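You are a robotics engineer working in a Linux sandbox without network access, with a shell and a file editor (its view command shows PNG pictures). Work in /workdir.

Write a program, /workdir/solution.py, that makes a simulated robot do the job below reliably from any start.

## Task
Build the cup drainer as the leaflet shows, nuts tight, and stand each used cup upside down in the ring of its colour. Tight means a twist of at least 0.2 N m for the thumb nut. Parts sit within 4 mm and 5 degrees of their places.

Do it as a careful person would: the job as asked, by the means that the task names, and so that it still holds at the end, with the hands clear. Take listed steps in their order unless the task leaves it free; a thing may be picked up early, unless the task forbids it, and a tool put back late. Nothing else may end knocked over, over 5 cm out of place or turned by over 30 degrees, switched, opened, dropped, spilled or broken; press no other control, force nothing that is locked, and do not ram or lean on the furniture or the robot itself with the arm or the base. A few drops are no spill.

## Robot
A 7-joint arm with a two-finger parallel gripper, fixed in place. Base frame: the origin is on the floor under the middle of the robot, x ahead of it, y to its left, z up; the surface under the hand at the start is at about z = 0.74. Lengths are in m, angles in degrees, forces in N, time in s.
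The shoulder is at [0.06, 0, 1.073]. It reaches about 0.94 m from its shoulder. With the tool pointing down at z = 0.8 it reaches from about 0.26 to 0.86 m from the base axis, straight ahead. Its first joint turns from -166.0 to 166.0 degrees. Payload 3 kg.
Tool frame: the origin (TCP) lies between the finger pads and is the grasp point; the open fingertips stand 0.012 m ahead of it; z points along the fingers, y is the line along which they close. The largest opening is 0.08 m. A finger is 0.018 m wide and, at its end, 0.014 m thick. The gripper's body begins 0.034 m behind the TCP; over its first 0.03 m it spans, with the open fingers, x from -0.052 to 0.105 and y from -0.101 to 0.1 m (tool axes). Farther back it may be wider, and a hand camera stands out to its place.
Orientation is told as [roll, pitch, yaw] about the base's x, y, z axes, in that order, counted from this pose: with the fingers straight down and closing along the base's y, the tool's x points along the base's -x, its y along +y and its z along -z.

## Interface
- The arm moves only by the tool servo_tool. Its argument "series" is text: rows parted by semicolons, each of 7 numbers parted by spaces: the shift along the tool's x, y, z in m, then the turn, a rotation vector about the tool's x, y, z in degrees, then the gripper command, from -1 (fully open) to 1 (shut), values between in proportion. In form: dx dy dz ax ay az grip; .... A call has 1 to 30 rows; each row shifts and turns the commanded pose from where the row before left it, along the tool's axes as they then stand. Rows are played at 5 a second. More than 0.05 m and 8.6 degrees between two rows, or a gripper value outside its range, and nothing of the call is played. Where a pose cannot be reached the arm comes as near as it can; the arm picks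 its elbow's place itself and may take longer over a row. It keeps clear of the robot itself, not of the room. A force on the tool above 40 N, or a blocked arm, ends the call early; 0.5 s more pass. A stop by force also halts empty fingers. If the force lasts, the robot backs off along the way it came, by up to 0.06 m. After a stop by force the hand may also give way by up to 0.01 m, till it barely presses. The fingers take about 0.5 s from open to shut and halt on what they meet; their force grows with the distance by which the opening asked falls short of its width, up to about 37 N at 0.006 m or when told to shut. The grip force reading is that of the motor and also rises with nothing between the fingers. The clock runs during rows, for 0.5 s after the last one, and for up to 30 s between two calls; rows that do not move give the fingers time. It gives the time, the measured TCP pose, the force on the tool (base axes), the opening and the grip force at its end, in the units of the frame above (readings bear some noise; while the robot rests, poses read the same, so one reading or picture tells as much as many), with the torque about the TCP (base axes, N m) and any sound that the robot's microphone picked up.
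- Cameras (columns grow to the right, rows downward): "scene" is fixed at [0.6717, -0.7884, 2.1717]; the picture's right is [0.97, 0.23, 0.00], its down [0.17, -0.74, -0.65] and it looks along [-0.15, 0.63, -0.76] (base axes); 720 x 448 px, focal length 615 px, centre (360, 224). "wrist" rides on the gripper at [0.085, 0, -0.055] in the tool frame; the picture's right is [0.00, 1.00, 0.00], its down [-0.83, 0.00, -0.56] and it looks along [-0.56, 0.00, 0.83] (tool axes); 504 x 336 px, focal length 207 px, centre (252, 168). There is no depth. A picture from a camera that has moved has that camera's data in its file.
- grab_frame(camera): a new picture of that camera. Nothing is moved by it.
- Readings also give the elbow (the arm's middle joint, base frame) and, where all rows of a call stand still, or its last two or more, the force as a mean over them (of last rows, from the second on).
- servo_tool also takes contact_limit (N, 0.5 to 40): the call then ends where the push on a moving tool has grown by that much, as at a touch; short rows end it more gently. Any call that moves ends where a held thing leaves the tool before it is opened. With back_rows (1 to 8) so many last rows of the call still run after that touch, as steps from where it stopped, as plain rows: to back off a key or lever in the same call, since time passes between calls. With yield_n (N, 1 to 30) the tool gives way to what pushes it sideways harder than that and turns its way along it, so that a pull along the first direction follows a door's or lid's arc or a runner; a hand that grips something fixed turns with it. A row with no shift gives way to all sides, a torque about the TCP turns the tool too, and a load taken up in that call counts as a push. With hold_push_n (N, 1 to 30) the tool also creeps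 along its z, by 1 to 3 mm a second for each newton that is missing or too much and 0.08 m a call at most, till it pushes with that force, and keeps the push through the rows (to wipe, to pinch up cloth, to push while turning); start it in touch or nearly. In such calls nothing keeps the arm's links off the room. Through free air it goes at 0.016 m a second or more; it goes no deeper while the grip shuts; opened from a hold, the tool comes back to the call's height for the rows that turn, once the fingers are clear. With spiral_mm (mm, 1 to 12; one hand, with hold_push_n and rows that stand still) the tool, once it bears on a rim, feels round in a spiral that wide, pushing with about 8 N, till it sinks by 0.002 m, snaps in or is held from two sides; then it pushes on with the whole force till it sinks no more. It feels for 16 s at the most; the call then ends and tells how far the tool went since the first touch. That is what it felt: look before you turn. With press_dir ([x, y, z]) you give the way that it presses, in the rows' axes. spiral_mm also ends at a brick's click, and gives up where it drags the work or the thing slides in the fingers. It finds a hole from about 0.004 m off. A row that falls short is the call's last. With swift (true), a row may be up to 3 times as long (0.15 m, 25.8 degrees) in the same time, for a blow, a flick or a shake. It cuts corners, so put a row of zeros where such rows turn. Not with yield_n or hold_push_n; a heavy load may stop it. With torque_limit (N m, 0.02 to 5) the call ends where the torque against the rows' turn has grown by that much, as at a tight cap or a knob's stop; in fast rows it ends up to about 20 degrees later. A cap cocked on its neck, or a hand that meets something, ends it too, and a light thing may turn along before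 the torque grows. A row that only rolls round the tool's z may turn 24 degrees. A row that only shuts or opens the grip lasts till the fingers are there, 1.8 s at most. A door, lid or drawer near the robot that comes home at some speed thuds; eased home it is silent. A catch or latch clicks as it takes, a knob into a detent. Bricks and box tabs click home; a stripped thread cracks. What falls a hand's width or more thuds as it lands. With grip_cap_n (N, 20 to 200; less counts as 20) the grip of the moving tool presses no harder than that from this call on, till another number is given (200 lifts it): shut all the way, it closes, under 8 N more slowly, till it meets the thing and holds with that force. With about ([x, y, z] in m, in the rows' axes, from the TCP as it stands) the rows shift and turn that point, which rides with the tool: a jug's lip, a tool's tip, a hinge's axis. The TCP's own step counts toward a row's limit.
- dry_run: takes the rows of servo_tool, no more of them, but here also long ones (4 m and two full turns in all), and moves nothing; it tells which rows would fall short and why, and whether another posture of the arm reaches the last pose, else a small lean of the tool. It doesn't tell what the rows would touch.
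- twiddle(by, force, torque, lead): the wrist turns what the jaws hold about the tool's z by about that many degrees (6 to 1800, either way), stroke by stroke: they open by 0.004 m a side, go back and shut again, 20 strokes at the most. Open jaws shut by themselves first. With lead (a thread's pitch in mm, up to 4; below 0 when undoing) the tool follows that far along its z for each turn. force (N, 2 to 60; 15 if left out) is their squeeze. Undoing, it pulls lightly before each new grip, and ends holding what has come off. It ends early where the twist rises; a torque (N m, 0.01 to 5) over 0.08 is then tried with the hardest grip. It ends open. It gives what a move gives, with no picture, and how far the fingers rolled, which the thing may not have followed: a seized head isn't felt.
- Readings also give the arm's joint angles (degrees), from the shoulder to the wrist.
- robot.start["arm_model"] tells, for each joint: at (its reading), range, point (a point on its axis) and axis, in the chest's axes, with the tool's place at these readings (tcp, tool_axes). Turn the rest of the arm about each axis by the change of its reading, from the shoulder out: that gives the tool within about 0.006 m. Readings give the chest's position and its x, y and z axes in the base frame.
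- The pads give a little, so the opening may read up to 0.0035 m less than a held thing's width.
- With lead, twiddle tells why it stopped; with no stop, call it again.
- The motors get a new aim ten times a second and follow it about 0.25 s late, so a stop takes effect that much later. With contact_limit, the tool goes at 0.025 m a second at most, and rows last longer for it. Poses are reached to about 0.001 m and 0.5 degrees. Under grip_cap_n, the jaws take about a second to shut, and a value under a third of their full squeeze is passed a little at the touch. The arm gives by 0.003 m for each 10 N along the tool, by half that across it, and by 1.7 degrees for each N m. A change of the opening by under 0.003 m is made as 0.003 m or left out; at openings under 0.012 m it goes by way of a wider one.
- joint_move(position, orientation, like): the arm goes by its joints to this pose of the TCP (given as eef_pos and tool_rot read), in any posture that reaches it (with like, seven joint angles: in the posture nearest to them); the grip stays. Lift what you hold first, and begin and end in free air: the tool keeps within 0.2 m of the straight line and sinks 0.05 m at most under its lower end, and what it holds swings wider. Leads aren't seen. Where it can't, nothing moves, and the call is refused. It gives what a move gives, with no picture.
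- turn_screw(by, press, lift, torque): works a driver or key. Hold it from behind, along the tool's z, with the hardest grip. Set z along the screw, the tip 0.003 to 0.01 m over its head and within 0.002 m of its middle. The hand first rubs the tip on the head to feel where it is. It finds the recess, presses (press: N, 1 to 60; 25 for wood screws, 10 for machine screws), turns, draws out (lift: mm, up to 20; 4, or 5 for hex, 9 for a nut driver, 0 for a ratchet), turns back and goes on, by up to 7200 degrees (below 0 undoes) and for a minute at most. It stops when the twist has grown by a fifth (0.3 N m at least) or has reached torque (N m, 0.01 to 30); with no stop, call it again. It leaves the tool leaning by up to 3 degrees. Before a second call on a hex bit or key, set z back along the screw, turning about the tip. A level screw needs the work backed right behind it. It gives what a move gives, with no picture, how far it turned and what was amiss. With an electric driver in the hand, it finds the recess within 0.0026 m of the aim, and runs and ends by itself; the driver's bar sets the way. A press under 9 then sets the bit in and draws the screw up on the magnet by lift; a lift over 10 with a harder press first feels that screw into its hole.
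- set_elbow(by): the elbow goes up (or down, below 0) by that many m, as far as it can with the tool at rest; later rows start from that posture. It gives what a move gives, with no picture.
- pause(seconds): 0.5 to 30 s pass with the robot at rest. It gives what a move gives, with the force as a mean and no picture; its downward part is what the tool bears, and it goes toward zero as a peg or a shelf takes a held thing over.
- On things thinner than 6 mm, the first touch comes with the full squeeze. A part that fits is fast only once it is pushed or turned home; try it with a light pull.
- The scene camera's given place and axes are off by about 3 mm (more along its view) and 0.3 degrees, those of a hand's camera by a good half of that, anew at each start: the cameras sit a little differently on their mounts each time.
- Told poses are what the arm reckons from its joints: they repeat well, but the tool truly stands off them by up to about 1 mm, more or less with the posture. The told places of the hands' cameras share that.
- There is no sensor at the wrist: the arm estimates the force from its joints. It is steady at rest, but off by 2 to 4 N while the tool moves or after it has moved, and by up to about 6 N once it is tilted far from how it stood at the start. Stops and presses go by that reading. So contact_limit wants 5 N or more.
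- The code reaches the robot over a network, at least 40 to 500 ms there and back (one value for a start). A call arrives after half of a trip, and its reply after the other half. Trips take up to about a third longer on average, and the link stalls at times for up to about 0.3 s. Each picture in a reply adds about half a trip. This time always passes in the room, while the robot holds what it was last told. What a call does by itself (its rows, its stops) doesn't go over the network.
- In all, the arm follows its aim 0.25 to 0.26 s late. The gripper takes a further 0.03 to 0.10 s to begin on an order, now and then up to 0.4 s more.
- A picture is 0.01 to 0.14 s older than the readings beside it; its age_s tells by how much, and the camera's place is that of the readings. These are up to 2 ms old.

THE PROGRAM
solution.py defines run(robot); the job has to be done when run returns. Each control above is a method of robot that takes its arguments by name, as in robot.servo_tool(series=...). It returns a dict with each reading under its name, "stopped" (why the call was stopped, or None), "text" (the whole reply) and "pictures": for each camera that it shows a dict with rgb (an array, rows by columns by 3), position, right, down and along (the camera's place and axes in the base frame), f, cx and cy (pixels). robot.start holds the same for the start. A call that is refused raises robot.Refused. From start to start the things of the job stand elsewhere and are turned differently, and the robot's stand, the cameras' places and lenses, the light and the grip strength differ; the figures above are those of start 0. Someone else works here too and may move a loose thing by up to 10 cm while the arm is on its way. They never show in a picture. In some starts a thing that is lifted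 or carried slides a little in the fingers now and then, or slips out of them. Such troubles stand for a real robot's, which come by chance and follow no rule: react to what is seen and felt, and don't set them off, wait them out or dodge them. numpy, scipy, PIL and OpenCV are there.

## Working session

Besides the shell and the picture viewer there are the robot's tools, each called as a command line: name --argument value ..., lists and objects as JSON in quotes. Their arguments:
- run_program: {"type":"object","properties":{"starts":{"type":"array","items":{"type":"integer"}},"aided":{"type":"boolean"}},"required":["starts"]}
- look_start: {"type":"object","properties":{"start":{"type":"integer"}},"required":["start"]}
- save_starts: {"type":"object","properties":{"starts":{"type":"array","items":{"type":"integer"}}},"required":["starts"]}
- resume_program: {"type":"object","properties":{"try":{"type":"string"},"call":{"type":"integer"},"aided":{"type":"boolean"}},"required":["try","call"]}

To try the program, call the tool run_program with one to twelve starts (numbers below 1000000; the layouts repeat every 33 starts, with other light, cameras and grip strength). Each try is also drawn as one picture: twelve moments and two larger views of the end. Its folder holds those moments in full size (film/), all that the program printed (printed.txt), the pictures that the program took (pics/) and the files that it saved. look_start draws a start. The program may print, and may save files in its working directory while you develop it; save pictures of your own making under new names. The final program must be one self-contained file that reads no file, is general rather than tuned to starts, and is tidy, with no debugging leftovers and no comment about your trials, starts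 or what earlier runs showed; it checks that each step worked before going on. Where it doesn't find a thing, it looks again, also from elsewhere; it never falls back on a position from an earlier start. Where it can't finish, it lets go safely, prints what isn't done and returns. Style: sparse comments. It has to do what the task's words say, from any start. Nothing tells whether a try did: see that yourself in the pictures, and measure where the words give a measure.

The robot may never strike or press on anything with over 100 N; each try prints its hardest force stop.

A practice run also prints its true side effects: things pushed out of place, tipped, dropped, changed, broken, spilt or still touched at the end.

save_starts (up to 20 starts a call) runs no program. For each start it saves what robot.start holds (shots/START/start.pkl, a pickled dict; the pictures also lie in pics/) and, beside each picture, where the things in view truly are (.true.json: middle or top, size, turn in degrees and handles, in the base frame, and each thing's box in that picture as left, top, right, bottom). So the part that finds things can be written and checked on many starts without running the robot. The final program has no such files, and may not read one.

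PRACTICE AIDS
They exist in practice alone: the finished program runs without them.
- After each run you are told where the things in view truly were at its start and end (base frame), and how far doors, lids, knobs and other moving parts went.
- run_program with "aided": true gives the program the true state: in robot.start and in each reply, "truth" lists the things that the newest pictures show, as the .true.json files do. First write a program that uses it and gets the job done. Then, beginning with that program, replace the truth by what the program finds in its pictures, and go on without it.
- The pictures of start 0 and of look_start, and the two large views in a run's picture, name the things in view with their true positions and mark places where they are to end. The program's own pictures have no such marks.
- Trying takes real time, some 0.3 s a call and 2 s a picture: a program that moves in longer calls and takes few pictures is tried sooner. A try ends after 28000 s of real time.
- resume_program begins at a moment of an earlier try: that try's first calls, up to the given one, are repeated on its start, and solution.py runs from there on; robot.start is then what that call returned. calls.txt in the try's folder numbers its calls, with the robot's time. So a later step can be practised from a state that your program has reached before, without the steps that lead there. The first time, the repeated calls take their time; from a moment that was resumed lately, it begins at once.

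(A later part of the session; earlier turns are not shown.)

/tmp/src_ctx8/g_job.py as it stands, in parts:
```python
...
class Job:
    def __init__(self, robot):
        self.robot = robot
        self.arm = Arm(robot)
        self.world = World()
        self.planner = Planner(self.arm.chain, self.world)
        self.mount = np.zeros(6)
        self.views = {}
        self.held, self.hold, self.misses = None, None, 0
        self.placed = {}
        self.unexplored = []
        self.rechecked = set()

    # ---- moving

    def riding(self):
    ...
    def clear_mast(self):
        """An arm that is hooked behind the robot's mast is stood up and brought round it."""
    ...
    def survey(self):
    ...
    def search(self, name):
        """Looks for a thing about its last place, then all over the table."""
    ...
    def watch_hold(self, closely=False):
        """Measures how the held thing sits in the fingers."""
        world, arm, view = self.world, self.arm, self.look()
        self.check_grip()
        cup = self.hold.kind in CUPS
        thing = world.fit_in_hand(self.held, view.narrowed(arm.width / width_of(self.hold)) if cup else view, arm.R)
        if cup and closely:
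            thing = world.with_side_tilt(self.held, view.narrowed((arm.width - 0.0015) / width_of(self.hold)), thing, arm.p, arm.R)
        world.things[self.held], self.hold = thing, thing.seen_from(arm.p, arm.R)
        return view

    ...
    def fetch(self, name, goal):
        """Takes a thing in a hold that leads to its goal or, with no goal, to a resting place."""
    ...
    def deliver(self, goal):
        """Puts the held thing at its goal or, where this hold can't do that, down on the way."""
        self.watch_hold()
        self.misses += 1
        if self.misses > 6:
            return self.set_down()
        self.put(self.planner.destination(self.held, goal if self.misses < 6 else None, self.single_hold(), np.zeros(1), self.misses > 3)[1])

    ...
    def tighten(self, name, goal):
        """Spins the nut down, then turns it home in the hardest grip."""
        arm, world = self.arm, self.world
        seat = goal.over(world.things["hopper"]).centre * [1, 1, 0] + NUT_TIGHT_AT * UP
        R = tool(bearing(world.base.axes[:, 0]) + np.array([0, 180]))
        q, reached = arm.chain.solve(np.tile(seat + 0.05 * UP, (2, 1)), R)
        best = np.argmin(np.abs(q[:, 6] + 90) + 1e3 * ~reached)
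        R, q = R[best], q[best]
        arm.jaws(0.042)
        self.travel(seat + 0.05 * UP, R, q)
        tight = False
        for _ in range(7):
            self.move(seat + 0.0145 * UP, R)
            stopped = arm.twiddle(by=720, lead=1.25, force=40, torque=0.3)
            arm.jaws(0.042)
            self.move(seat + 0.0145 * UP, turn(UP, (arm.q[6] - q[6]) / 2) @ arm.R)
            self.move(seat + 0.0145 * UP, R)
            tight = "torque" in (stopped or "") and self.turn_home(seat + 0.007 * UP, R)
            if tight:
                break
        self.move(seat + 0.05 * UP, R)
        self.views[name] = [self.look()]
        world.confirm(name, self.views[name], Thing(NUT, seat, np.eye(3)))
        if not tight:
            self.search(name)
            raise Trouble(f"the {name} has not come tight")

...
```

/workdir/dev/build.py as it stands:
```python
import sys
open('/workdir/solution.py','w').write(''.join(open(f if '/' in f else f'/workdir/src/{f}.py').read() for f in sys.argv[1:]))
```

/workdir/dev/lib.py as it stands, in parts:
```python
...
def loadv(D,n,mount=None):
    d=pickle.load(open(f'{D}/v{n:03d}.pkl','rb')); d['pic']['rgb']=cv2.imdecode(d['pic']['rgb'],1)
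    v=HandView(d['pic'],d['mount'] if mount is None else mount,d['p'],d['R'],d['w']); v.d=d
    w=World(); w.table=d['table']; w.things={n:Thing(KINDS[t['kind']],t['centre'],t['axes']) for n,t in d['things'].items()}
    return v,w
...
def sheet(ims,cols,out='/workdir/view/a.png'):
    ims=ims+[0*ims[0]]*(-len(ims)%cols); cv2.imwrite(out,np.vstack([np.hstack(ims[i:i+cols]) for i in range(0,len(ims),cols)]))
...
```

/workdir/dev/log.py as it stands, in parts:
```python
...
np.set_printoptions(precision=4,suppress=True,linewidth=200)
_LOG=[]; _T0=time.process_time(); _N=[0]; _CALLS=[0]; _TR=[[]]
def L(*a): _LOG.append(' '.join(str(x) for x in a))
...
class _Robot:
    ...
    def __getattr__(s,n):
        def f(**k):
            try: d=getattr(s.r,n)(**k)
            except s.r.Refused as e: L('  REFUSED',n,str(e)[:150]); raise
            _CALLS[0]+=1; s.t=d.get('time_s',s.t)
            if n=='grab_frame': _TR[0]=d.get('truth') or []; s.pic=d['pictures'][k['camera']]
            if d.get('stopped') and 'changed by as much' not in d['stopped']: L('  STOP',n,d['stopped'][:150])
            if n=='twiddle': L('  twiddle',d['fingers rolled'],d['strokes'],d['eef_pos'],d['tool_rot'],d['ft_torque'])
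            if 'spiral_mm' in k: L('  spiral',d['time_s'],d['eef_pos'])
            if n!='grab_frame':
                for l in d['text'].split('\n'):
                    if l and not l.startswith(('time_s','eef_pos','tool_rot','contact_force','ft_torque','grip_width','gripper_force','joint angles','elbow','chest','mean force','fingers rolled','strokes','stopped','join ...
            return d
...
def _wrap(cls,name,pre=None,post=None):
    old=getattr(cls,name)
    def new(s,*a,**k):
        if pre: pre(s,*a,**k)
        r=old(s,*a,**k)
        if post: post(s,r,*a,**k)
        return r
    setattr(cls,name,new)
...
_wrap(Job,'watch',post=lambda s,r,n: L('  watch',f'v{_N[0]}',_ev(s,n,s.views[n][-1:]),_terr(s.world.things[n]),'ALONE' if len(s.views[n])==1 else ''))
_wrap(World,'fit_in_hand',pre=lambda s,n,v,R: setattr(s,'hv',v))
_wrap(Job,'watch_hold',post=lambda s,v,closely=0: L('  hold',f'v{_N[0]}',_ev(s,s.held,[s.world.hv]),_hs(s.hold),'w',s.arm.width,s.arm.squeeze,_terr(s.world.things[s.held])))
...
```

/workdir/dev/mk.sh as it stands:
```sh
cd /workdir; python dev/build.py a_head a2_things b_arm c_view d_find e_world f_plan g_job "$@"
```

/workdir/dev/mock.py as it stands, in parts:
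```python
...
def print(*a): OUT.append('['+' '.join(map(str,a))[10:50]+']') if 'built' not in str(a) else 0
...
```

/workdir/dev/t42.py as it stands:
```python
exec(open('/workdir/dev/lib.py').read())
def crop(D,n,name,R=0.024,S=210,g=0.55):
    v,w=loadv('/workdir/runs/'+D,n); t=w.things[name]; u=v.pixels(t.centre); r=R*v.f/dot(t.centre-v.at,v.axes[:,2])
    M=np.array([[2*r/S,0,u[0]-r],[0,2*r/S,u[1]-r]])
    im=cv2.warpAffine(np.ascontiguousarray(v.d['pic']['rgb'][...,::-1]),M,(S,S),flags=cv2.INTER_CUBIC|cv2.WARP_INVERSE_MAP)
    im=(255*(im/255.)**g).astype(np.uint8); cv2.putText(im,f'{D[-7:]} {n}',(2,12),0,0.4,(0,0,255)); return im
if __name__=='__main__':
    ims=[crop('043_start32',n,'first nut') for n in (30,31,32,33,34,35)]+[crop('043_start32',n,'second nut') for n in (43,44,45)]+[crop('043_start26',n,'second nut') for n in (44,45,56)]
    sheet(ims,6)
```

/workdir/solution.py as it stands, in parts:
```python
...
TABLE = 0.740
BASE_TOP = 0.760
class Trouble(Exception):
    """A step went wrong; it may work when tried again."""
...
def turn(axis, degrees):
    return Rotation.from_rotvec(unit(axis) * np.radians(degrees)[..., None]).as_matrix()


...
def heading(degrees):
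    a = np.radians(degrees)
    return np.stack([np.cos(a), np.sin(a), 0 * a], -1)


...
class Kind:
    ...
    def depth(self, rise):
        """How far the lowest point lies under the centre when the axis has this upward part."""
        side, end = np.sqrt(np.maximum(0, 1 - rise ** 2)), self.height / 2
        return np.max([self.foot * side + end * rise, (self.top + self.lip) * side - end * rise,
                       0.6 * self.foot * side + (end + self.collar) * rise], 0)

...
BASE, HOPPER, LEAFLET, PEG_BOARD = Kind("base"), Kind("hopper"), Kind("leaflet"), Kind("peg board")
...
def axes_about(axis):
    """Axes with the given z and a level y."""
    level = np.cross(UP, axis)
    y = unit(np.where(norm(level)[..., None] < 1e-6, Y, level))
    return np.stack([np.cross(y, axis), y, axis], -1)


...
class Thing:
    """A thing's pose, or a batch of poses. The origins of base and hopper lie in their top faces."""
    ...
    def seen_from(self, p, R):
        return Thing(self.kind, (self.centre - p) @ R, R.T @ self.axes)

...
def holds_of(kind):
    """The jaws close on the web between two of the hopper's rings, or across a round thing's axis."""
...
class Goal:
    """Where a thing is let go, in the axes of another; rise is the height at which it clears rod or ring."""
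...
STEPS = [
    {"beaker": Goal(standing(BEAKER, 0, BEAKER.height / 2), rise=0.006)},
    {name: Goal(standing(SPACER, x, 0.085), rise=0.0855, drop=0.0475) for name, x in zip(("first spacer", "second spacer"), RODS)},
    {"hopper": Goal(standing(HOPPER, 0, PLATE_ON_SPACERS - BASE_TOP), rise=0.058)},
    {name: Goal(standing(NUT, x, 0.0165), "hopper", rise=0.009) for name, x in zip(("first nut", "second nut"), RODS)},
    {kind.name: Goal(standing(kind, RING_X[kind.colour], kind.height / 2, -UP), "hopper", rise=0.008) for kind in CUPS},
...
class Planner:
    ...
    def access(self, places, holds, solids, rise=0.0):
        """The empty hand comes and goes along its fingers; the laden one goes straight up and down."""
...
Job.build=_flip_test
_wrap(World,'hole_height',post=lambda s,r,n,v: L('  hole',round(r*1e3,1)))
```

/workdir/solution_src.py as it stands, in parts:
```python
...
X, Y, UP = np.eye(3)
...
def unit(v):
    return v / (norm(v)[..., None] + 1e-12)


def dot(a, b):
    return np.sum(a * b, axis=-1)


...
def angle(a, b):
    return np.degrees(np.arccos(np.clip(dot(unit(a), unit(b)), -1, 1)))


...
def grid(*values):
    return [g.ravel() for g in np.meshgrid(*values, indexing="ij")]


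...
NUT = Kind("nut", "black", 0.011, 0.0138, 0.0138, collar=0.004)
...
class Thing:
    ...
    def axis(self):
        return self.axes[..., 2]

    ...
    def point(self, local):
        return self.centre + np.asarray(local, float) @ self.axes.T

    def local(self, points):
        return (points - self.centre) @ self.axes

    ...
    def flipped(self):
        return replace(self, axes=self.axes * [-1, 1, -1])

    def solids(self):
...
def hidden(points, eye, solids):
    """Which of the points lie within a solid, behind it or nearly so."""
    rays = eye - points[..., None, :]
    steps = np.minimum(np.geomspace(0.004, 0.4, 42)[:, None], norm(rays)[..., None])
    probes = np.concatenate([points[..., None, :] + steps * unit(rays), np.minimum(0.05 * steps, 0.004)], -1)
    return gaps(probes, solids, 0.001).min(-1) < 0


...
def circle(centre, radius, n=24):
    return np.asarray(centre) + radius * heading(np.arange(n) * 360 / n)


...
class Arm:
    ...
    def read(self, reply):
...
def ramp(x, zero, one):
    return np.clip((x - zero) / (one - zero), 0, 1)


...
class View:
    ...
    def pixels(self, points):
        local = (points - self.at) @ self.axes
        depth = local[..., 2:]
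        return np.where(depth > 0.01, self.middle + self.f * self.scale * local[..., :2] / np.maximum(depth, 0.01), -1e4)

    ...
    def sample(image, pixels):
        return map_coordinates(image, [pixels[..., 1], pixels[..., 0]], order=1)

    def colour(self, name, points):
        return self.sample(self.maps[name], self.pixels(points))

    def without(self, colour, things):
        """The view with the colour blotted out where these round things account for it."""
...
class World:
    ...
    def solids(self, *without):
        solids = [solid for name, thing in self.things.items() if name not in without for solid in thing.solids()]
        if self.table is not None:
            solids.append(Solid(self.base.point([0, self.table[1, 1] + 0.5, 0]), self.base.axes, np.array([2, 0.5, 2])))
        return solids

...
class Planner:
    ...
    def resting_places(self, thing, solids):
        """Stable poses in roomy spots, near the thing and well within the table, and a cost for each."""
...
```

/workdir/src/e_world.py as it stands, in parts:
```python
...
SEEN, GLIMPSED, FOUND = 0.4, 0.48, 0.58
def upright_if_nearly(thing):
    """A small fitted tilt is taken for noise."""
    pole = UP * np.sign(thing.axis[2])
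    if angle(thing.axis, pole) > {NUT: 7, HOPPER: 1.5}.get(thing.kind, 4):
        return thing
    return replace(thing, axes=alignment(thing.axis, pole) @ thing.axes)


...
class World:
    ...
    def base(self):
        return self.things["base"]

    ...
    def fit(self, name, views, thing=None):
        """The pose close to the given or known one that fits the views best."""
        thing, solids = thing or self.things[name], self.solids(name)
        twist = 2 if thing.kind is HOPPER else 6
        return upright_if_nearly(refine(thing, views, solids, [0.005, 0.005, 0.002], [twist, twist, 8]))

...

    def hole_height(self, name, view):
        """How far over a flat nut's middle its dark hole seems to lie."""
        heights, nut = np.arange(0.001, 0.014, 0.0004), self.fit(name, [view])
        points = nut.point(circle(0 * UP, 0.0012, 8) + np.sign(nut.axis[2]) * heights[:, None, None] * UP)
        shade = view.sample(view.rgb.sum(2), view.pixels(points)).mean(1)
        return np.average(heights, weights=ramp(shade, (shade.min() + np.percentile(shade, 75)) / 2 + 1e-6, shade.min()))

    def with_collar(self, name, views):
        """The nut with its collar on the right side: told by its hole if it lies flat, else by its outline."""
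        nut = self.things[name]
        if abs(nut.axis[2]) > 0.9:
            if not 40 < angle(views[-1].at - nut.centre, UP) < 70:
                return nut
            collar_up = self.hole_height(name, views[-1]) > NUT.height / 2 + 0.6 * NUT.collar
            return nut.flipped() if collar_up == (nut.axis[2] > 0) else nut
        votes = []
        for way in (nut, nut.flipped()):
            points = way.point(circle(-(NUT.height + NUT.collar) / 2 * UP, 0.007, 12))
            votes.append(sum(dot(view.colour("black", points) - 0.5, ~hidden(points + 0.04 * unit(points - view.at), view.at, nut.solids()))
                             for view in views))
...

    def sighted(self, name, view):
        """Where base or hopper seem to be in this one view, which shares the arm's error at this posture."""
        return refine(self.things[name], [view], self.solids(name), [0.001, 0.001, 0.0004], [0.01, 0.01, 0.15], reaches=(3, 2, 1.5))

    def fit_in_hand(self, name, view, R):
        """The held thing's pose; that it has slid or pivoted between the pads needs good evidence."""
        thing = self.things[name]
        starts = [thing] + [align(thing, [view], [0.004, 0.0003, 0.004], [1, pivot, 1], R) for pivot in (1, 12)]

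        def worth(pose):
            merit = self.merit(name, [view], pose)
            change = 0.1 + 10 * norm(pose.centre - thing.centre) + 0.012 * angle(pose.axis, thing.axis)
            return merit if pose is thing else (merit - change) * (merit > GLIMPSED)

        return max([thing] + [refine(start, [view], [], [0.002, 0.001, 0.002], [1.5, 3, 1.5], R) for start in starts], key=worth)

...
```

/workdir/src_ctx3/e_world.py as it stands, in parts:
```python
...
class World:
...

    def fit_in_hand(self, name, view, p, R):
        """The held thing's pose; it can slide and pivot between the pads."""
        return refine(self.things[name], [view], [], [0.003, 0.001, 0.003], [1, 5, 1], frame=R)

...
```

```bash
cd /workdir; cat > dev/t46.py <<'E'
exec(open('/workdir/dev/lib.py').read())
exec(open('/workdir/dev/t42.py').read().split("if __name__")[0].split('\n',1)[1])
D='047_start0'; ims=[]
for n,m in ((10,13),(11,13),(12,13),(39,41),(40,41),(41,42),(44,47),(45,47),(46,47),(47,49),(48,49),(49,49),(50,50),(52,55),(53,55),(55,56)):
    v,w=loadv('/workdir/runs/'+D,n); nut=(loadv('/workdir/runs/'+D,m)[1] if not v.d['held'] and n not in (39,40,47,48) else w).things['first nut']
    votes=[]
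    for way in (nut, nut.flipped()):
        points = way.point(circle(-(NUT.height + NUT.collar) / 2 * UP, 0.007, 12))
        votes.append(dot(v.colour("black", points) - 0.5, ~hidden(points + 0.04 * unit(points - v.at), v.at, nut.solids())))
    print(n,np.round(votes,1),round(float(angle(v.at-nut.centre,nut.axis))),end='; '); ims.append(crop(D,n,'first nut',S=160))
sheet(ims,8)
E
python dev/t46.py
```

```text
10 [0. 0.] 75; 11 [0. 0.] 73; 12 [0. 0.] 90; 39 [0. 0.] 61; 40 [0. 0.] 35; 41 [0. 0.] 34; 44 [0. 0.] 86; 45 [0. 0.] 101; 46 [0. 0.] 77; 47 [0. 0.] 79; 48 [0. 0.] 95; 49 [0. 0.] 95; 50 [0. 0.] 95; 52 [0. 0.] 12; 53 [0. 0.] 13; 55 [0. 0.] 39; 
```

View /workdir/view/a.png

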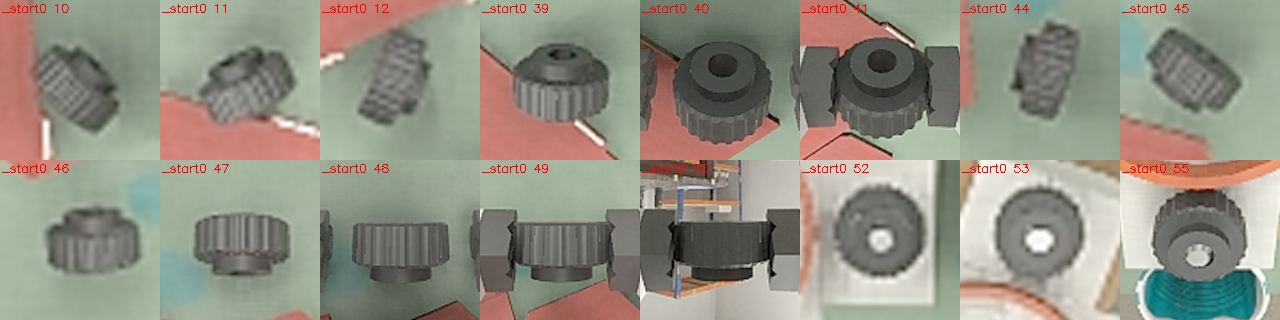

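```bash
cd /workdir; python - <<'E'
p='src/e_world.py'; s=open(p).read()
old=s[s.index("    def hole_height"):s.index("    def sighted")]
new='''    def hole_height(self, name, view):
        """How far from the nut's middle, towards the camera, its dark hole seems to lie."""
        heights, nut = np.arange(0.001, 0.014, 0.0004), self.fit(name, [view])
        points = nut.point(circle(0 * UP, 0.0012, 8) + np.sign(nut.local(view.at)[2]) * heights[:, None, None] * UP)
        shade = view.sample(view.rgb.sum(2), view.pixels(points)).mean(1)
        return np.average(heights, weights=ramp(shade, (shade.min() + np.percentile(shade, 75)) / 2 + 1e-6, shade.min()))

    def with_collar(self, name, views):
        """The nut with its collar on the right side: told by its outline if it is on edge, else by its hole."""
        nut = self.things[name]
        if abs(nut.axis[2]) < 0.8:
            rest, collar = [view.without("black", [nut]) for view in views], circle(-(NUT.height / 2 + 0.003) * UP, 0.006, 12)
            return max((nut, nut.flipped()), key=lambda way: sum(view.colour("black", way.point(collar)).sum() for view in rest))
        if not 40 < angle(views[-1].at - nut.centre, np.sign(nut.axis[2]) * nut.axis) < 70:
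            return nut
        collar_up = self.hole_height(name, views[-1]) > NUT.height / 2 + 0.75 * NUT.collar
        return nut.flipped() if collar_up == (nut.axis[2] > 0) else nut

'''
s=s.replace(old,new); open(p,'w').write(s)
E
cat > dev/t46.py <<'E'
exec(open('/workdir/dev/lib.py').read())
def go(D,pairs,name='first nut'):
  for n,m in pairs:
    v,w=loadv('/workdir/runs/'+D,n); nut=w.things[name]=loadv('/workdir/runs/'+D,m)[1].things[name]
    r=v.without('black',[nut]); c=circle(-(NUT.height / 2 + 0.003) * UP, 0.006, 12)
    print(n,np.round([r.colour('black',way.point(c)).sum() for way in (nut,nut.flipped())],1),round(float(angle(v.at-nut.centre,nut.axis))),f'h{w.hole_height(name,v)*1e3:.1f}',end='; ')
  print()
go('047_start0',((10,13),(11,13),(12,13),(39,40),(40,40),(41,41),(44,47),(45,47),(46,47),(47,48),(48,48)))
E
python dev/t46.py; ls -d runs/*_start15; grep -n -A12 -m1 "FETCH second nut" runs/043_start28/log.txt | cut -c1-130; grep -n -B16 "not come tight" runs/043_start28/log.txt | cut -c1-150
```

```text
10 [1.4 0.8] 75 h8.1; 11 [0.1 1.4] 73 h7.9; 12 [ 4.1 11.2] 90 h4.0; 39 [0. 0.] 61 h8.8; 40 [0. 0.] 35 h7.4; 41 [0. 0.] 34 h9.1; 44 [ 0.3 10.1] 86 h6.1; 45 [0.2 4.6] 101 h6.0; 46 [0.  2.7] 77 h8.2; 47 [ 0.  10.2] 80 h9.5; 48 [0.1 9.5] 95 h2.9; 
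runs/015_start15
runs/023_start15
56:[c147 v31 t213 cpu53] FETCH second nut 
57-[c147 v31 t213 cpu54] take [0. 0. 5.] lean-0.0 side0.0 yaw50 tilt0 roll0 cost0.1 q [ 25  54   0  85   0  42 -26]
58-  watch v32 0.77/1.0 a0.81 (0.3 0.7 -0.7) 0/13 
59-  watch v33 0.74/1.0 a0.63 (-0.8 -0.7 0.2) 13/13 
60->> Retrying: the second nut lies differently
61-[c156 v33 t226 cpu55] FETCH second nut 
62-[c156 v33 t226 cpu55] take [0. 0. 5.] lean-0.0 side0.0 yaw111 tilt-13 roll-1 cost0.4 q [ 30  55  -4  82 -13  46 -74]
63-  watch v34 0.68/1.0 a0.83 (-0.9 -0.8 0.3) 14/13 
64-[c165 v35 t237 cpu56] SEARCH second nut
65- find second nut True 0.98/3.0 a0.93 (-0.7 -0.3 -1.2)
66->> Retrying: not where it was: second nut
67-[c176 v38 t250 cpu58] FETCH second nut 
68-[c176 v38 t250 cpu58] take [0. 0. 9.] lean-0.0 side0.0 yaw100 tilt-0 roll0 cost0.6 q [ 27  43   0 106   0  31 -73]
93-[c260 v47 t673 cpu61] put hopper [-0.142  0.     0.016] tilt0
94-  hold v48 0.84/0.6 a0.83 [-1.1  0.3  4.9] lean0.5 side-0.1 w 0.0278 20.8 (-0.2 0.1 -0.0) 0/1
95-  sighted hopper [ 0.3  0.1 -0.1] 0.01
96-  lower True [-0.3 -0.   0.2] yaw125 tilt1 roll-0
97-  left v49 0.92/1.0 a0.89 off [-0.2 -0.2 -0. ] (0.0 -0.1 -0.2)
98-[c272 v49 t686 cpu61] tighten first nut
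99-  twiddle 720.0 5 [0.3803, 0.638, 0.8982] [-0.5, 0.1, -45.6] [-0.16, 0.17, 0.11]
100-  twiddle 720.0 5 [0.3803, 0.6382, 0.899] [-0.5, -0.1, -45.9] [-0.13, 0.03, 0.01]
101-  twiddle 720.0 5 [0.3806, 0.6378, 0.8985] [-0.5, -0.2, -45.4] [-0.43, 0.11, 0.16]
102-  twiddle 547.0 7 [0.3814, 0.6372, 0.899] [0.0, 0.1, 120.3] [-0.24, 0.09, 0.3]
103-  twiddle 720.0 6 [0.3807, 0.6376, 0.9001] [0.4, 0.1, -44.0] [-0.04, 0.06, 0.12]
104-  twiddle 720.0 5 [0.3825, 0.6369, 0.8996] [-0.1, -0.3, -44.4] [-0.21, 0.01, 0.09]
105-  STOP twiddle the twist at the wrist rose to the torque asked for
106-  twiddle 232.0 4 [0.3801, 0.6383, 0.9005] [0.1, -0.1, 138.1] [-0.41, 0.1, 0.2]
107-[c317 v50 t1056 cpu62] SEARCH first nut
108- find first nut True 0.89/3.0 a0.92 (0.3 -0.1 -0.4)
109:>> Retrying: the first nut has not come tight
```

```bash
cd /workdir; sed -n '76,92p;110,116p' runs/043_start28/log.txt | cut -c1-130; for d in runs/04[123]_start*; do awk '/put hopper.*0.016\]/{f=1} f&&/lower/{print $0; f=0}' $d/log.txt; done | sed 's/.*\[//; s/\].*//' | awk '{printf "%s ", $3}'; echo; for d in runs/04[123]_start*; do echo -n "$(basename $d | cut -c10-):$(grep -c '^  twiddle' $d/log.txt)/$(grep -m1 ' hold.*w 0.02[67]' $d/log.txt | sed 's/.* w [0-9.]* //' | cut -d' ' -f1) "; done
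```

```text
  left v43 0.86/1.0 a0.87 off [0.1 0.5 0. ] (-0.4 0.1 -0.1)
[c201 v43 t276 cpu59] tighten second nut
  twiddle 720.0 5 [0.5814, 0.4369, 0.8984] [-0.6, -0.2, -45.2] [-0.28, 0.01, 0.15]
  twiddle 720.0 5 [0.5806, 0.4375, 0.8987] [-0.1, -0.3, -45.3] [-0.34, -0.23, 0.13]
  twiddle 720.0 5 [0.5807, 0.4378, 0.8992] [0.1, -0.5, -45.2] [-0.15, -0.13, 0.08]
  twiddle 580.0 7 [0.5796, 0.4332, 0.9026] [-0.3, -0.6, -113.9] [-0.18, -0.03, 0.16]
  twiddle 572.0 8 [0.5812, 0.4367, 0.9011] [0.0, 0.0, 159.0] [-0.18, -0.08, 0.15]
  twiddle 720.0 7 [0.5818, 0.4363, 0.8986] [-0.5, 0.1, -51.7] [-0.22, 0.11, 0.06]
  STOP twiddle the twist at the wrist rose to the torque asked for
  twiddle 11.0 2 [0.5814, 0.4376, 0.9016] [-0.2, -0.2, 122.7] [-0.11, 0.06, 0.23]
  STOP servo_tool stopped in row 5: the torque grew by the amount asked; the commanded pose is now the measured one
 tightened [0.5807 0.437  0.8865] (-0.3 -0.0 0.5)
[c246 v44 t657 cpu60] FETCH first nut 
[c246 v44 t657 cpu60] take [0. 0. 5.] lean-0.0 side0.0 yaw100 tilt-0 roll0 cost0.2 q [ 30  35   0 123   0  22 -70]
  watch v45 0.87/1.0 a0.88 (-0.6 0.0 0.6) 
  watch v46 0.77/1.0 a0.80 (-0.5 0.1 0.9) 
  hold v47 0.75/0.6 a0.83 [-1.1  0.3  4.9] lean0.5 side-0.1 w 0.0278 21.4 (0.1 1.2 -0.3)
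[c329 v53 t1071 cpu64] tighten first nut
  STOP twiddle the twist at the wrist rose to the torque asked for
  twiddle 655.0 8 [0.3798, 0.6378, 0.9007] [0.0, -0.1, -163.7] [-0.14, 0.05, 0.08]
  STOP servo_tool stopped in row 13: the torque grew by the amount asked; the commanded pose is now the measured one
 tightened [0.3805 0.6376 0.8864] (0.5 -0.4 0.4)
[c344 v54 t1156 cpu64] inspect
 inspected bea 0.00/0.0 a0.00(-0.6 -0.5 -0.3); fir 0.00/0.0 a0.00(-0.4 0.6 0.5); sec 0.00/0.0 a0.00(-0.4 -0.4 0.5); hop 0.91/1.7 a
-0.3 0.6 0.5 0.4 0.3 -1.3 -1.1 0.4 -0.3 -0. -0.4 -0.5 0.3 1.2 0.8 0.4 -0.2 -0.4 -0.4 -0.4 0. 0. -3.8 -3.9 0.4 -1. -0.5 -0.3 -0.4 0.5 2.3 0. -0. -0. 0.2 0.2 0.4 1. -0.5 0.5 -0.6 -0.3 
1:8/36.4 10:8/31.2 11:9/22.3 12:8/35.4 17:8/30.9 18:8/40.7 19:8/38.9 9:8/24.1 20:8/23.3 21:8/42.2 23:8/44.9 24:8/42.1 26:8/37.6 6:8/44.6 25:10/20.9 26:4/38.5 27:8/29.9 28:15/21.2 29:11/20.6 30:8/43.8 31:8/33.5 32:4/43.6 
```

```bash
cd /workdir; python - <<'E'
p='src/e_world.py'; s=open(p).read()
s=s.replace("> NUT.height / 2 + 0.75 * NUT.collar","> (NUT.height + NUT.collar) / 2")
s=s.replace("{NUT: 7, HOPPER: 1.5}","{NUT: 11, HOPPER: 1.5}")
open(p,'w').write(s)
p='src/g_job.py'; s=open(p).read()
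s=s.replace('''        self.rechecked = set()

    # ---- moving''','''        self.rechecked = set()
        self.spun = []

    # ---- moving''')
s=s.replace('''        arm, world = self.arm, self.world
        seat = goal''','''        arm, world = self.arm, self.world
        if self.spun.count(name) == 3:
            raise Trouble(f"the {name} does not take the thread")
        seat = goal''')
s=s.replace('''        tight = False
        for _ in range(7):''','''        self.spun.append(name)
        for _ in range(7):''')
open(p,'w').write(s)
p='dev/log.py'; s=open(p).read()
s=s.replace("            _CALLS[0]+=1; s.t=","            if _CALLS[0]>1500 or time.time()-_W0>1800: raise RuntimeError('dev limit')\n            _CALLS[0]+=1; s.t=")
s=s.replace("_LOG=[];","_W0=time.time(); _LOG=[];")
s+="_wrap(World,'hole_height',post=lambda s,r,n,v: L('  hole',round(r*1e3,1)))\n"
open(p,'w').write(s)
E
cat > dev/x20.py <<'E'


_build=Job.build
def _flip_test(job):
    job.clear_mast(); job.survey(); w=job.world; name='first nut'
    for tilt in (75.,160.):
        axes=np.array([axes_about(turn(heading(a),tilt)@UP) for a in np.arange(0,360,30.)])
        P=Thing(NUT,np.tile(w.base.point([0.26,-0.13,TABLE-BASE_TOP+NUT.depth(np.cos(np.radians(tilt)))]),(12,1)),axes); H=holds_of(NUT)
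        C=job.planner.access(P,H,w.solids(name)).cost+H.costs
        lean=np.degrees(np.arctan2(-H.poses.axis[:,0],-H.poses.axis[:,2])).round()
        i=np.argmin(C[:,lean==(30 if tilt<90 else -140)].min(1)); goal=Goal(P[i].seen_from(w.base.centre,w.base.axes))
        for k in range(12):
            t=w.things.get(name)
            if t is not None and not job.held and t.tilt>tilt-10: break
            try:
                if job.held: job.deliver(goal)
                elif t is None: job.search(name)
                else: job.fetch(name,goal)
            except Trouble as e: print('Retrying:',e)
            if tilt>90 and not job.held and w.things[name].tilt<20: break
        print(name,'tilt',w.things[name].tilt.round(),k)
    if w.things[name].tilt>150: w.things[name]=w.things[name].flipped()
    job.survey=job.clear_mast=lambda:None
    job.tighten=lambda n,g: None
    del STEPS[4][:] if 0 else STEPS[5:]
    do=job.do_step
    def step(s):
        if s is STEPS[4]: raise Trouble('enough')
        return do(s)
    job.do_step=step
    _build(job)
Job.build=_flip_test
E
sed -i '/del STEPS/d' dev/x20.py; sh dev/mk.sh dev/log.py dev/x20.py; python -c "import ast;ast.parse(open('/workdir/solution.py').read())"
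```

```text
(no output)
```

run_program --starts '[0,15]' --aided true

```text
start 0: the program ran to its end; ended at 368 s after 245 calls; force stops 0; side effects: none; picture: runs/048_start0/film.png
truly, at the start (base frame, m): catch beaker middle [0.53, 0.139, 0.775], turned 65.0 degrees; drain hopper middle [0.381, 0.291, 0.765], turned -44.0 degrees; spacer tube middle [0.544, 0.026, 0.777], turned 55.0 degrees; spacer tube middle [0.71, 0.38, 0.777], turned 96.0 degrees; used orange cup middle [0.503, 0.571, 0.78], turned -19.0 degrees; used teal cup middle [0.315, 0.561, 0.78], turned -12.0 degrees; used green cup middle [0.229, 0.473, 0.78], turned -65.0 degrees; thumb nut middle [0.789, 0.294, 0.747], turned 24.0 degrees; thumb nut middle [0.69, 0.188, 0.747], turned -1.0 degrees
truly, at the end (base frame, m): catch beaker middle [0.481, 0.397, 0.795], turned 11.0 degrees; drain hopper middle [0.481, 0.397, 0.86], turned -45.0 degrees; spacer tube middle [0.582, 0.295, 0.797], turned 59.0 degrees; spacer tube middle [0.38, 0.497, 0.797], turned 142.0 degrees; used orange cup middle [0.503, 0.571, 0.78], turned -19.0 degrees; used teal cup middle [0.315, 0.561, 0.78], turned -12.0 degrees; used green cup middle [0.229, 0.473, 0.78], turned -65.0 degrees; thumb nut middle [0.38, 0.496, 0.892], turned -164.0 degrees; thumb nut middle [0.581, 0.296, 0.892], turned 4.0 degrees; peg board middle [0.665, 0.262, 0.753], turned -45.0 degrees; drainer leaflet middle [0.683, 0.642, 0.873], turned -50.0 degrees
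truly, parts that move: red mailer left inner wall turns from 90 (shut) to 0 (open) degrees: 0 at the start, 0 to 0 on the way, 0 at the end; red mailer left wall top turns from 90 (shut) to 0 (open) degrees: 0 at the start, 0 to 0 on the way, 0 at the end; red mailer left back ear turns from 90 (shut) to 0 (open) degrees: 0 at the start, 0 to 0 on the way, 0 at the end; red mailer left outer wall turns from 90 (shut) to 0 (open) degrees: -0 at the start, -0 to -0 on the way, -0 at the end; red mailer left lid wing turns from 90 (shut) to 0 (open) degrees: 0 at the start, 0 to 0 on the way, 0 at the end; red mailer left front ear turns from 90 (shut) to 0 (open) degrees: -0 at the start, -0 to -0 on the way, -0 at the end; red mailer back wall turns from 90 (shut) to 0 (open) degrees: -0 at the start, -0 to -0 on the way, -0 at the end; red mailer tuck flap turns from 90 (shut) to 0 (open) degrees: -0 at the start, -0 to -0 on the way, -0 at the end
first nut tilt 90.0 2 x1 | there is no way to put the first nut down x12 | first nut tilt 90.0 11 x1 | enough x4 | Not done: orange cup, teal cup, green cup x1

start 15: the program ran to its end; ended at 374 s after 228 calls; force stops 0; side effects: none; picture: runs/048_start15/film.png
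truly, at the start (base frame, m): catch beaker middle [0.433, 0.275, 0.775], turned 60.0 degrees; drain hopper middle [0.269, 0.419, 0.765], turned -49.0 degrees; spacer tube middle [0.455, 0.402, 0.777], turned -101.0 degrees; spacer tube middle [0.563, 0.42, 0.787], turned -48.0 degrees; used orange cup middle [0.181, 0.75, 0.78], turned 168.0 degrees; used teal cup middle [0.365, 0.679, 0.78], turned -153.0 degrees; used green cup middle [0.048, 0.612, 0.78], turned -109.0 degrees; thumb nut middle [0.459, 0.596, 0.747], turned -72.0 degrees; thumb nut middle [0.595, 0.377, 0.754], turned -131.0 degrees; red mailer left inner wall middle [0.525, 0.246, 0.741], turned to 0.0 degrees (shut 90.0, open 0.0); red mailer left wall top middle [0.547, 0.223, 0.741], turned to 0.0 degrees (shut 90.0, open 0.0); red mailer left outer wall middle [0.571, 0.2, 0.741], turned to -0.0 degrees (shut 90.0, open 0.0); red mailer left front ear middle [0.517, 0.134, 0.741], turned to -0.0 degrees (shut 90.0, open 0.0); red mailer left back ear middle [0.636, 0.254, 0.741], turned to 0.0 degrees (shut 90.0, open 0.0); peg board middle [0.566, 0.405, 0.753], turned -39.0 degrees; red mailer middle [0.654, 0.117, 0.741], turned -45.0 degrees
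truly, at the end (base frame, m): catch beaker middle [0.34, 0.538, 0.795], turned 69.0 degrees; drain hopper middle [0.34, 0.538, 0.86], turned -45.0 degrees; spacer tube middle [0.239, 0.638, 0.797], turned 4.0 degrees; used orange cup middle [0.181, 0.75, 0.78], turned 168.0 degrees; used teal cup middle [0.365, 0.679, 0.78], turned -153.0 degrees; used green cup middle [0.048, 0.612, 0.78], turned -109.0 degrees; thumb nut middle [0.239, 0.638, 0.892], turned -127.0 degrees; thumb nut middle [0.44, 0.437, 0.892], turned -9.0 degrees; drainer leaflet middle [0.559, 0.764, 0.873], turned -55.0 degrees; peg board middle [0.566, 0.405, 0.753], turned -39.0 degrees
truly, parts that move: red mailer left inner wall turns from 90 (shut) to 0 (open) degrees: 0 at the start, 0 to 0 on the way, 0 at the end; red mailer left wall top turns from 90 (shut) to 0 (open) degrees: 0 at the start, 0 to 0 on the way, 0 at the end; red mailer left outer wall turns from 90 (shut) to 0 (open) degrees: -0 at the start, -0 to -0 on the way, -0 at the end; red mailer left front ear turns from 90 (shut) to 0 (open) degrees: -0 at the start, -0 to -0 on the way, -0 at the end; red mailer left back ear turns from 90 (shut) to 0 (open) degrees: 0 at the start, 0 to 0 on the way, 0 at the end; red mailer left lid wing turns from 90 (shut) to 0 (open) degrees: 0 at the start, 0 to 0 on the way, 0 at the end; red mailer back wall turns from 90 (shut) to 0 (open) degrees: -0 at the start, -0 to -0 on the way, -0 at the end; red mailer front wall turns from 90 (shut) to 0 (open) degrees: 0 at the start, 0 to 0 on the way, 0 at the end
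there is no way to put the first nut down x13 | first nut tilt 0.0 11 x1 | first nut tilt 0.0 0 x1 | not where it was: beaker x1 | enough x4 | Not done: orange cup, teal cup, green cup x1
```

```bash
cd /workdir; python - <<'E'
p='dev/x20.py'; s=open(p).read()
old=s[s.index("        P=Thing"):s.index("        C=job")]
new='''        sp=np.unique(job.planner.resting_places(w.things[name],w.solids(name))[0].centre[:,:2].round(3),axis=0)
        a,b=grid(range(len(sp)),range(12)); H=holds_of(NUT)
        P=Thing(NUT,np.c_[sp[a],0*a+TABLE+NUT.depth(np.cos(np.radians(tilt)))],axes[b])
'''
s=s.replace(old,new).replace("; goal=Goal(P[i]","; L('cost',C[i,lean==(30 if tilt<90 else -140)]); goal=Goal(P[i]")
open(p,'w').write(s)
E
sh dev/mk.sh dev/log.py dev/x20.py; grep -n "hole\|put\|left" runs/048_start0/log.txt | tail -12 | cut -c1-110
```

```text
57:  left v18 0.77/0.8 a0.71 off [-0.2  0.7  0.1] (-0.8 0.1 -0.2)
65:[c102 v23 t175 cpu157] put base [-0.142  0.     0.085] tilt0
69:  left v25 0.52/0.9 a0.91 off [-0.9  0.6  0.1] (-0.2 -0.7 0.4)
75:[c127 v28 t208 cpu164] put base [0.142 0.    0.085] tilt0
79:  left v30 0.55/0.9 a0.93 off [ 0.4 -0.   0. ] (-0.8 0.6 0.3)
87:[c160 v35 t249 cpu168] put base [0.    0.    0.117] tilt0
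91:  left v37 0.93/1.0 a0.90 off [0.2 0.9 0.4] (-0.4 -0.1 0.3) y-0.1
99:[c193 v42 t296 cpu190] put hopper [-0.142  0.     0.016] tilt0
106:  left v44 0.48/1.0 a0.80 off [-0.6 -0.4  0.1] (0.7 1.1 -0.3)
110:  hole 5.0
113:[c225 v47 t346 cpu195] put hopper [0.142 0.    0.016] tilt0
117:  left v49 0.91/1.0 a0.89 off [-0.6 -0.2  0. ] (-0.2 -0.5 0.1)
```

run_program --starts '[0]' --aided true

```text
start 0: the program ran to its end; ended at 561 s after 376 calls; force stops 0; side effects: none; picture: runs/049_start0/film.png
truly, at the start (base frame, m): catch beaker middle [0.53, 0.139, 0.775], turned 65.0 degrees; drain hopper middle [0.381, 0.291, 0.765], turned -44.0 degrees; spacer tube middle [0.544, 0.026, 0.777], turned 55.0 degrees; spacer tube middle [0.71, 0.38, 0.777], turned 96.0 degrees; used orange cup middle [0.503, 0.571, 0.78], turned -19.0 degrees; used teal cup middle [0.315, 0.561, 0.78], turned -12.0 degrees; used green cup middle [0.229, 0.473, 0.78], turned -65.0 degrees; thumb nut middle [0.789, 0.294, 0.747], turned 24.0 degrees; thumb nut middle [0.69, 0.188, 0.747], turned -1.0 degrees
truly, at the end (base frame, m): catch beaker middle [0.481, 0.397, 0.795], turned 11.0 degrees; drain hopper middle [0.481, 0.397, 0.86], turned -45.0 degrees; spacer tube middle [0.582, 0.296, 0.797], turned 50.0 degrees; spacer tube middle [0.38, 0.496, 0.797], turned 109.0 degrees; used orange cup middle [0.503, 0.571, 0.78], turned -19.0 degrees; used teal cup middle [0.315, 0.561, 0.78], turned -12.0 degrees; used green cup middle [0.229, 0.473, 0.78], turned -65.0 degrees; thumb nut middle [0.38, 0.496, 0.892], turned 120.0 degrees; thumb nut middle [0.581, 0.296, 0.892], turned 24.0 degrees; peg board middle [0.665, 0.262, 0.753], turned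 -45.0 degrees; drainer leaflet middle [0.683, 0.642, 0.873], turned -50.0 degrees
truly, parts that move: red mailer left inner wall turns from 90 (shut) to 0 (open) degrees: 0 at the start, 0 to 0.3 on the way, 0.2 at the end; red mailer left wall top turns from 90 (shut) to 0 (open) degrees: 0 at the start, -0.2 to 0 on the way, -0.2 at the end; red mailer left back ear turns from 90 (shut) to 0 (open) degrees: 0 at the start, 0 to 0 on the way, 0 at the end; red mailer left outer wall turns from 90 (shut) to 0 (open) degrees: -0 at the start, -0 to -0 on the way, 0 at the end; red mailer left lid wing turns from 90 (shut) to 0 (open) degrees: 0 at the start, 0 to 0 on the way, 0 at the end; red mailer left front ear turns from 90 (shut) to 0 (open) degrees: -0 at the start, -0 to -0 on the way, 0 at the end; red mailer back wall turns from 90 (shut) to 0 (open) degrees: -0 at the start, -0 to -0 on the way, -0 at the end; red mailer tuck flap turns from 90 (shut) to 0 (open) degrees: -0 at the start, -0 to -0 on the way, -0 at the end
not where it was: first nut x1 | the first nut has slid in the fingers x1 | first nut tilt 91.0 4 x1 | the first nut lies differently x4 | first nut tilt 160.0 3 x1 | enough x4 | Not done: orange cup, teal cup, green cup x1
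```

```bash
cd /workdir; awk '/FETCH (first|second) spacer|FETCH beaker|FETCH hopper/{f=0} /FETCH first nut/{f=1} f' runs/049_start0/log.txt | grep -v "sighted\|lower\|inspect" | cut -c1-125 | head -90
```

```text
[c17 v5 t18 cpu28] FETCH first nut 
[c17 v5 t18 cpu28] take [0. 0. 9.] lean30.0 side0.0 yaw100 tilt30 roll0 cost1.5 q [  12   71    8   55   28   55 -102]
  hole 5.5
  watch v6 0.87/1.0 a0.89 (-0.2 -0.2 0.6) 
[c26 v7 t56 cpu29] SEARCH first nut
 find first nut True 0.54/3.0 a0.83 (-0.4 0.3 0.3)
>> Retrying: not where it was: first nut
[c39 v10 t72 cpu31] FETCH first nut 
[c39 v10 t72 cpu38] take [ 0.  0. 12.] lean30.0 side0.0 yaw100 tilt30 roll-0 cost1.0 q [   5   62    8   71   30   52 -110]
  hole 5.3
  watch v11 0.90/1.0 a0.89 (-0.5 0.2 0.6) 
  watch v12 0.62/1.0 a0.68 (-0.4 0.1 0.6) 
  hold v13 0.25/0.6 a0.55 [ 0.6 -0.  12.2] lean29.8 side0.0 w 0.0269 37.3 (0.4 -0.7 -0.1)
[c52 v13 t93 cpu39] put base [ 0.4   -0.04  -0.005] tilt75
  hold v14 0.76/0.8 a0.64 [-11.9   0.3  22.8] lean29.6 side-0.9 w 0.0269 36.6 (0.5 -0.4 -15.7) 75/75
>> Retrying: the first nut has slid in the fingers
  hold v15 0.76/0.8 a0.65 [-11.9   0.3  22.8] lean29.6 side-0.9 w 0.0269 36.7 (0.5 -0.4 -15.7) 75/75
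[c60 v15 t103 cpu40] put base [ 0.4   -0.04  -0.005] tilt75
  hold v16 0.74/0.8 a0.57 [-11.9   0.3  22.8] lean29.6 side-0.9 w 0.0269 37.2 (0.1 -0.5 -15.8) 75/75
[c72 v17 t113 cpu40] SEARCH first nut
 find first nut True 0.60/3.0 a0.87 (-0.3 -3.3 -0.1) 91/90
  left v20 0.51/1.0 a0.87 off [ 7.8 -2.3  2.2] (-0.3 -3.3 -0.1) 91/90
>> first nut tilt 91.0 4
cost [   inf    inf 2.0837 3.3687]
[c84 v20 t128 cpu44] FETCH first nut 
[c84 v20 t128 cpu44] take [0. 0. 9.] lean120.0 side0.0 yaw89 tilt29 roll-0 cost0.9 q [  -6   51    9   91   33   43 -114]
  watch v21 0.53/1.0 a0.84 (-0.3 0.6 0.3) 89/90 
>> Retrying: the first nut lies differently
[c88 v21 t135 cpu44] FETCH first nut 
[c88 v21 t135 cpu54] take [0. 0. 9.] lean120.0 side0.0 yaw-91 tilt31 roll0 cost2.4 q [ 37  59 -30  83  -5  52 112]
  watch v22 0.24/1.0 a0.72 (-0.1 0.5 -0.1) 90/90 
  watch v23 0.34/1.0 a0.55 (-0.1 0.4 -0.0) 90/90 
  hold v24 0.31/0.7 a0.64 [0.1 0.  9.3] lean120.1 side0.0 w 0.0269 36.7 (-0.2 0.4 -0.5) 90/90
[c104 v24 t164 cpu54] put base [ 0.36 -0.1  -0.01] tilt160
  hold v25 0.86/0.7 a0.68 [0.1 0.  9.3] lean120.1 side0.0 w 0.0269 36.5 (-0.5 0.2 0.2) 160/160
  left v26 0.62/1.0 a0.78 off [ 1.  -0.6 -0. ] (-0.6 0.8 0.8) 160/180
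>> first nut tilt 160.0 3
[c244 v52 t333 cpu81] FETCH first nut 
[c244 v52 t333 cpu81] take [0. 0. 9.] lean-0.0 side0.0 yaw150 tilt-20 roll-0 cost1.2 q [  23   40  -17  121  -23    6 -116]
  watch v53 0.75/1.0 a0.89 (0.8 -0.0 -3.3) 17/180 
  watch v54 0.43/1.0 a0.69 (0.4 0.0 -4.0) 0/180 
>> Retrying: the first nut lies differently
[c254 v54 t347 cpu83] FETCH first nut 
[c254 v54 t347 cpu83] take [0. 0. 5.] lean-0.0 side0.0 yaw50 tilt-0 roll-0 cost0.2 q [  7  40   0 111   0  28 -43]
  watch v55 0.57/1.0 a0.83 (0.3 0.1 -4.5) 0/180 
  hole 8.5
  watch v56 0.46/1.0 a0.74 (0.3 0.2 0.9) 180/180 
>> Retrying: the first nut lies differently
[c264 v56 t360 cpu85] FETCH first nut 
[c264 v56 t360 cpu94] take [0. 0. 9.] lean-155.0 side0.0 yaw80 tilt25 roll-0 cost1.0 q [  -8   41   12  112   38   28 -113]
  hole 9.2
  watch v57 0.42/1.0 a0.76 (0.1 0.1 -0.3) 180/180 
  watch v58 0.41/1.0 a0.78 (-0.0 0.2 -0.6) 180/180 
  hold v59 0.62/0.5 a0.62 [ 0.3  0.  10.2] lean-154.9 side0.0 w 0.0269 36.8 (-0.3 -0.3 0.4) 180/180
[c277 v59 t384 cpu105] put base [ 0.34  -0.04  -0.005] tilt105
  hold v60 0.82/0.5 a0.73 [0.1 0.2 9.3] lean-157.7 side-0.1 w 0.0269 36.5 (0.2 0.2 0.9) 108/105
[c291 v61 t410 cpu105] SEARCH first nut
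 find first nut True 0.84/3.0 a0.88 (-1.6 3.2 0.0) 90/90
  left v64 0.86/1.0 a0.87 off [ 5.4 -0.  -0.8] (-1.6 3.2 0.0) 90/90
[c302 v64 t423 cpu108] FETCH first nut 
[c302 v64 t423 cpu118] take [0. 0. 5.] lean40.0 side0.0 yaw-64 tilt-50 roll-0 cost3.0 q [-6 60  8 77 38 74 42]
  watch v65 0.77/1.0 a0.79 (0.2 -0.3 -0.0) 90/90 
>> Retrying: the first nut lies differently
[c307 v65 t442 cpu120] FETCH first nut 
[c307 v65 t442 cpu130] take [0. 0. 9.] lean50.0 side0.0 yaw116 tilt-40 roll0 cost4.9 q [ 30  47 -13 101 -50  41 -53]
  watch v66 0.73/1.0 a0.80 (0.3 -0.5 -0.1) 91/90 
  watch v67 0.61/1.0 a0.76 (0.2 -0.6 0.9) 90/90 
  hold v68 0.70/0.5 a0.63 [ 0.8 -0.1  8.3] lean49.3 side0.0 w 0.0274 37.1 (0.0 0.4 0.0) 90/90
[c322 v68 t470 cpu140] put hopper [-0.142  0.     0.016] tilt0
  hold v69 0.62/0.5 a0.57 [ 0.8 -0.1  8.3] lean49.3 side0.0 w 0.0274 37.5 (-0.7 0.2 -0.3) 0/1
  spiral 509.3 [0.3785, 0.5027, 0.8995]
  TEXT servo_tool the tool went since the first touch: [-0.0002, 0.0, -0.0003]
  left v70 0.50/1.0 a0.65 off [-0.   0.1 -0. ] (0.3 1.6 -0.5)
[c339 v70 t515 cpu143] FETCH second nut 
[c339 v70 t515 cpu144] take [0. 0. 5.] lean-0.0 side0.0 yaw120 tilt-0 roll0 cost0.2 q [  17   46    0  100    0   34 -103]
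  watch v71 0.93/1.0 a0.89 (0.1 0.2 1.2) 
  hole 5.1
  watch v72 0.75/1.0 a0.83 (0.1 0.3 0.8) 
  hold v73 0.86/0.6 a0.85 [-0.7  0.5  5.8] lean0.4 side0.2 w 0.0269 37.1 (-1.4 0.3 -0.4) 0/1
[c354 v73 t534 cpu145] put hopper [0.142 0.    0.016] tilt0
  hold v74 0.83/0.6 a0.72 [-0.7  0.5  5.8] lean0.4 side0.2 w 0.0269 36.5 (-1.5 0.2 -1.1) 0/1
  STOP servo_tool stopped in row 5: it sank and bears again, or is held from two sides; the commanded pose is now the measure
  spiral 543.6 [0.5812, 0.2958, 0.8993]
  TEXT servo_tool the tool went since the first touch: [-0.001, 0.0001, -0.0071]
  left v75 0.90/1.0 a0.87 off [-0.2 -0.2  0. ] (0.2 -0.5 0.2)
>> Retrying: enough
>> Retrying: enough
>> Retrying: enough
>> Retrying: enough
>> Not done: orange cup, teal cup, green cup
```

```bash
cd /workdir; python - <<'E'
p='src/e_world.py'; s=open(p).read()
s=s.replace("    def fit_in_hand(self, name, view, R):","    def fit_in_hand(self, name, view, p, R):")
s=s.replace('''            return merit if pose is thing else (merit - change) * (merit > GLIMPSED)
''','''            spine = pose.seen_from(p, R).point(np.linspace(-0.5, 0.5, 9)[:, None] * pose.kind.height * UP)
            pinched = (np.abs(spine[:, ::2]) < [0.012, 0.016]).all(1).any()
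            return merit if pose is thing else (merit - change) * (merit > GLIMPSED and pinched)
''')
open(p,'w').write(s)
p='src/g_job.py'; s=open(p).read()
s=s.replace("if cup else view, arm.R)","if cup else view, arm.p, arm.R)")
open(p,'w').write(s)
p='dev/log.py'; s=open(p).read()
s=s.replace("pre=lambda s,n,v,R: setattr(s,'hv',v)","pre=lambda s,n,v,p,R: setattr(s,'hv',v)")
open(p,'w').write(s)
E
grep -h "hold v" runs/04[123]*/log.txt | grep "w 0.019" | head -3 | cut -c1-110; sh dev/mk.sh dev/log.py
```

```text
  hold v21 0.76/0.7 a0.93 [ 0.2  0.  27.5] lean0.2 side0.1 w 0.019 37.1 (-0.5 0.0 -0.7)
  hold v22 0.81/0.7 a0.89 [ 0.2  0.  27.5] lean0.2 side0.1 w 0.019 37.2 (0.3 0.4 -0.2)
  hold v26 0.83/0.7 a0.90 [-0.1  0.  28. ] lean-0.0 side-0.0 w 0.0199 37.1 (-0.1 0.7 -0.1)
```

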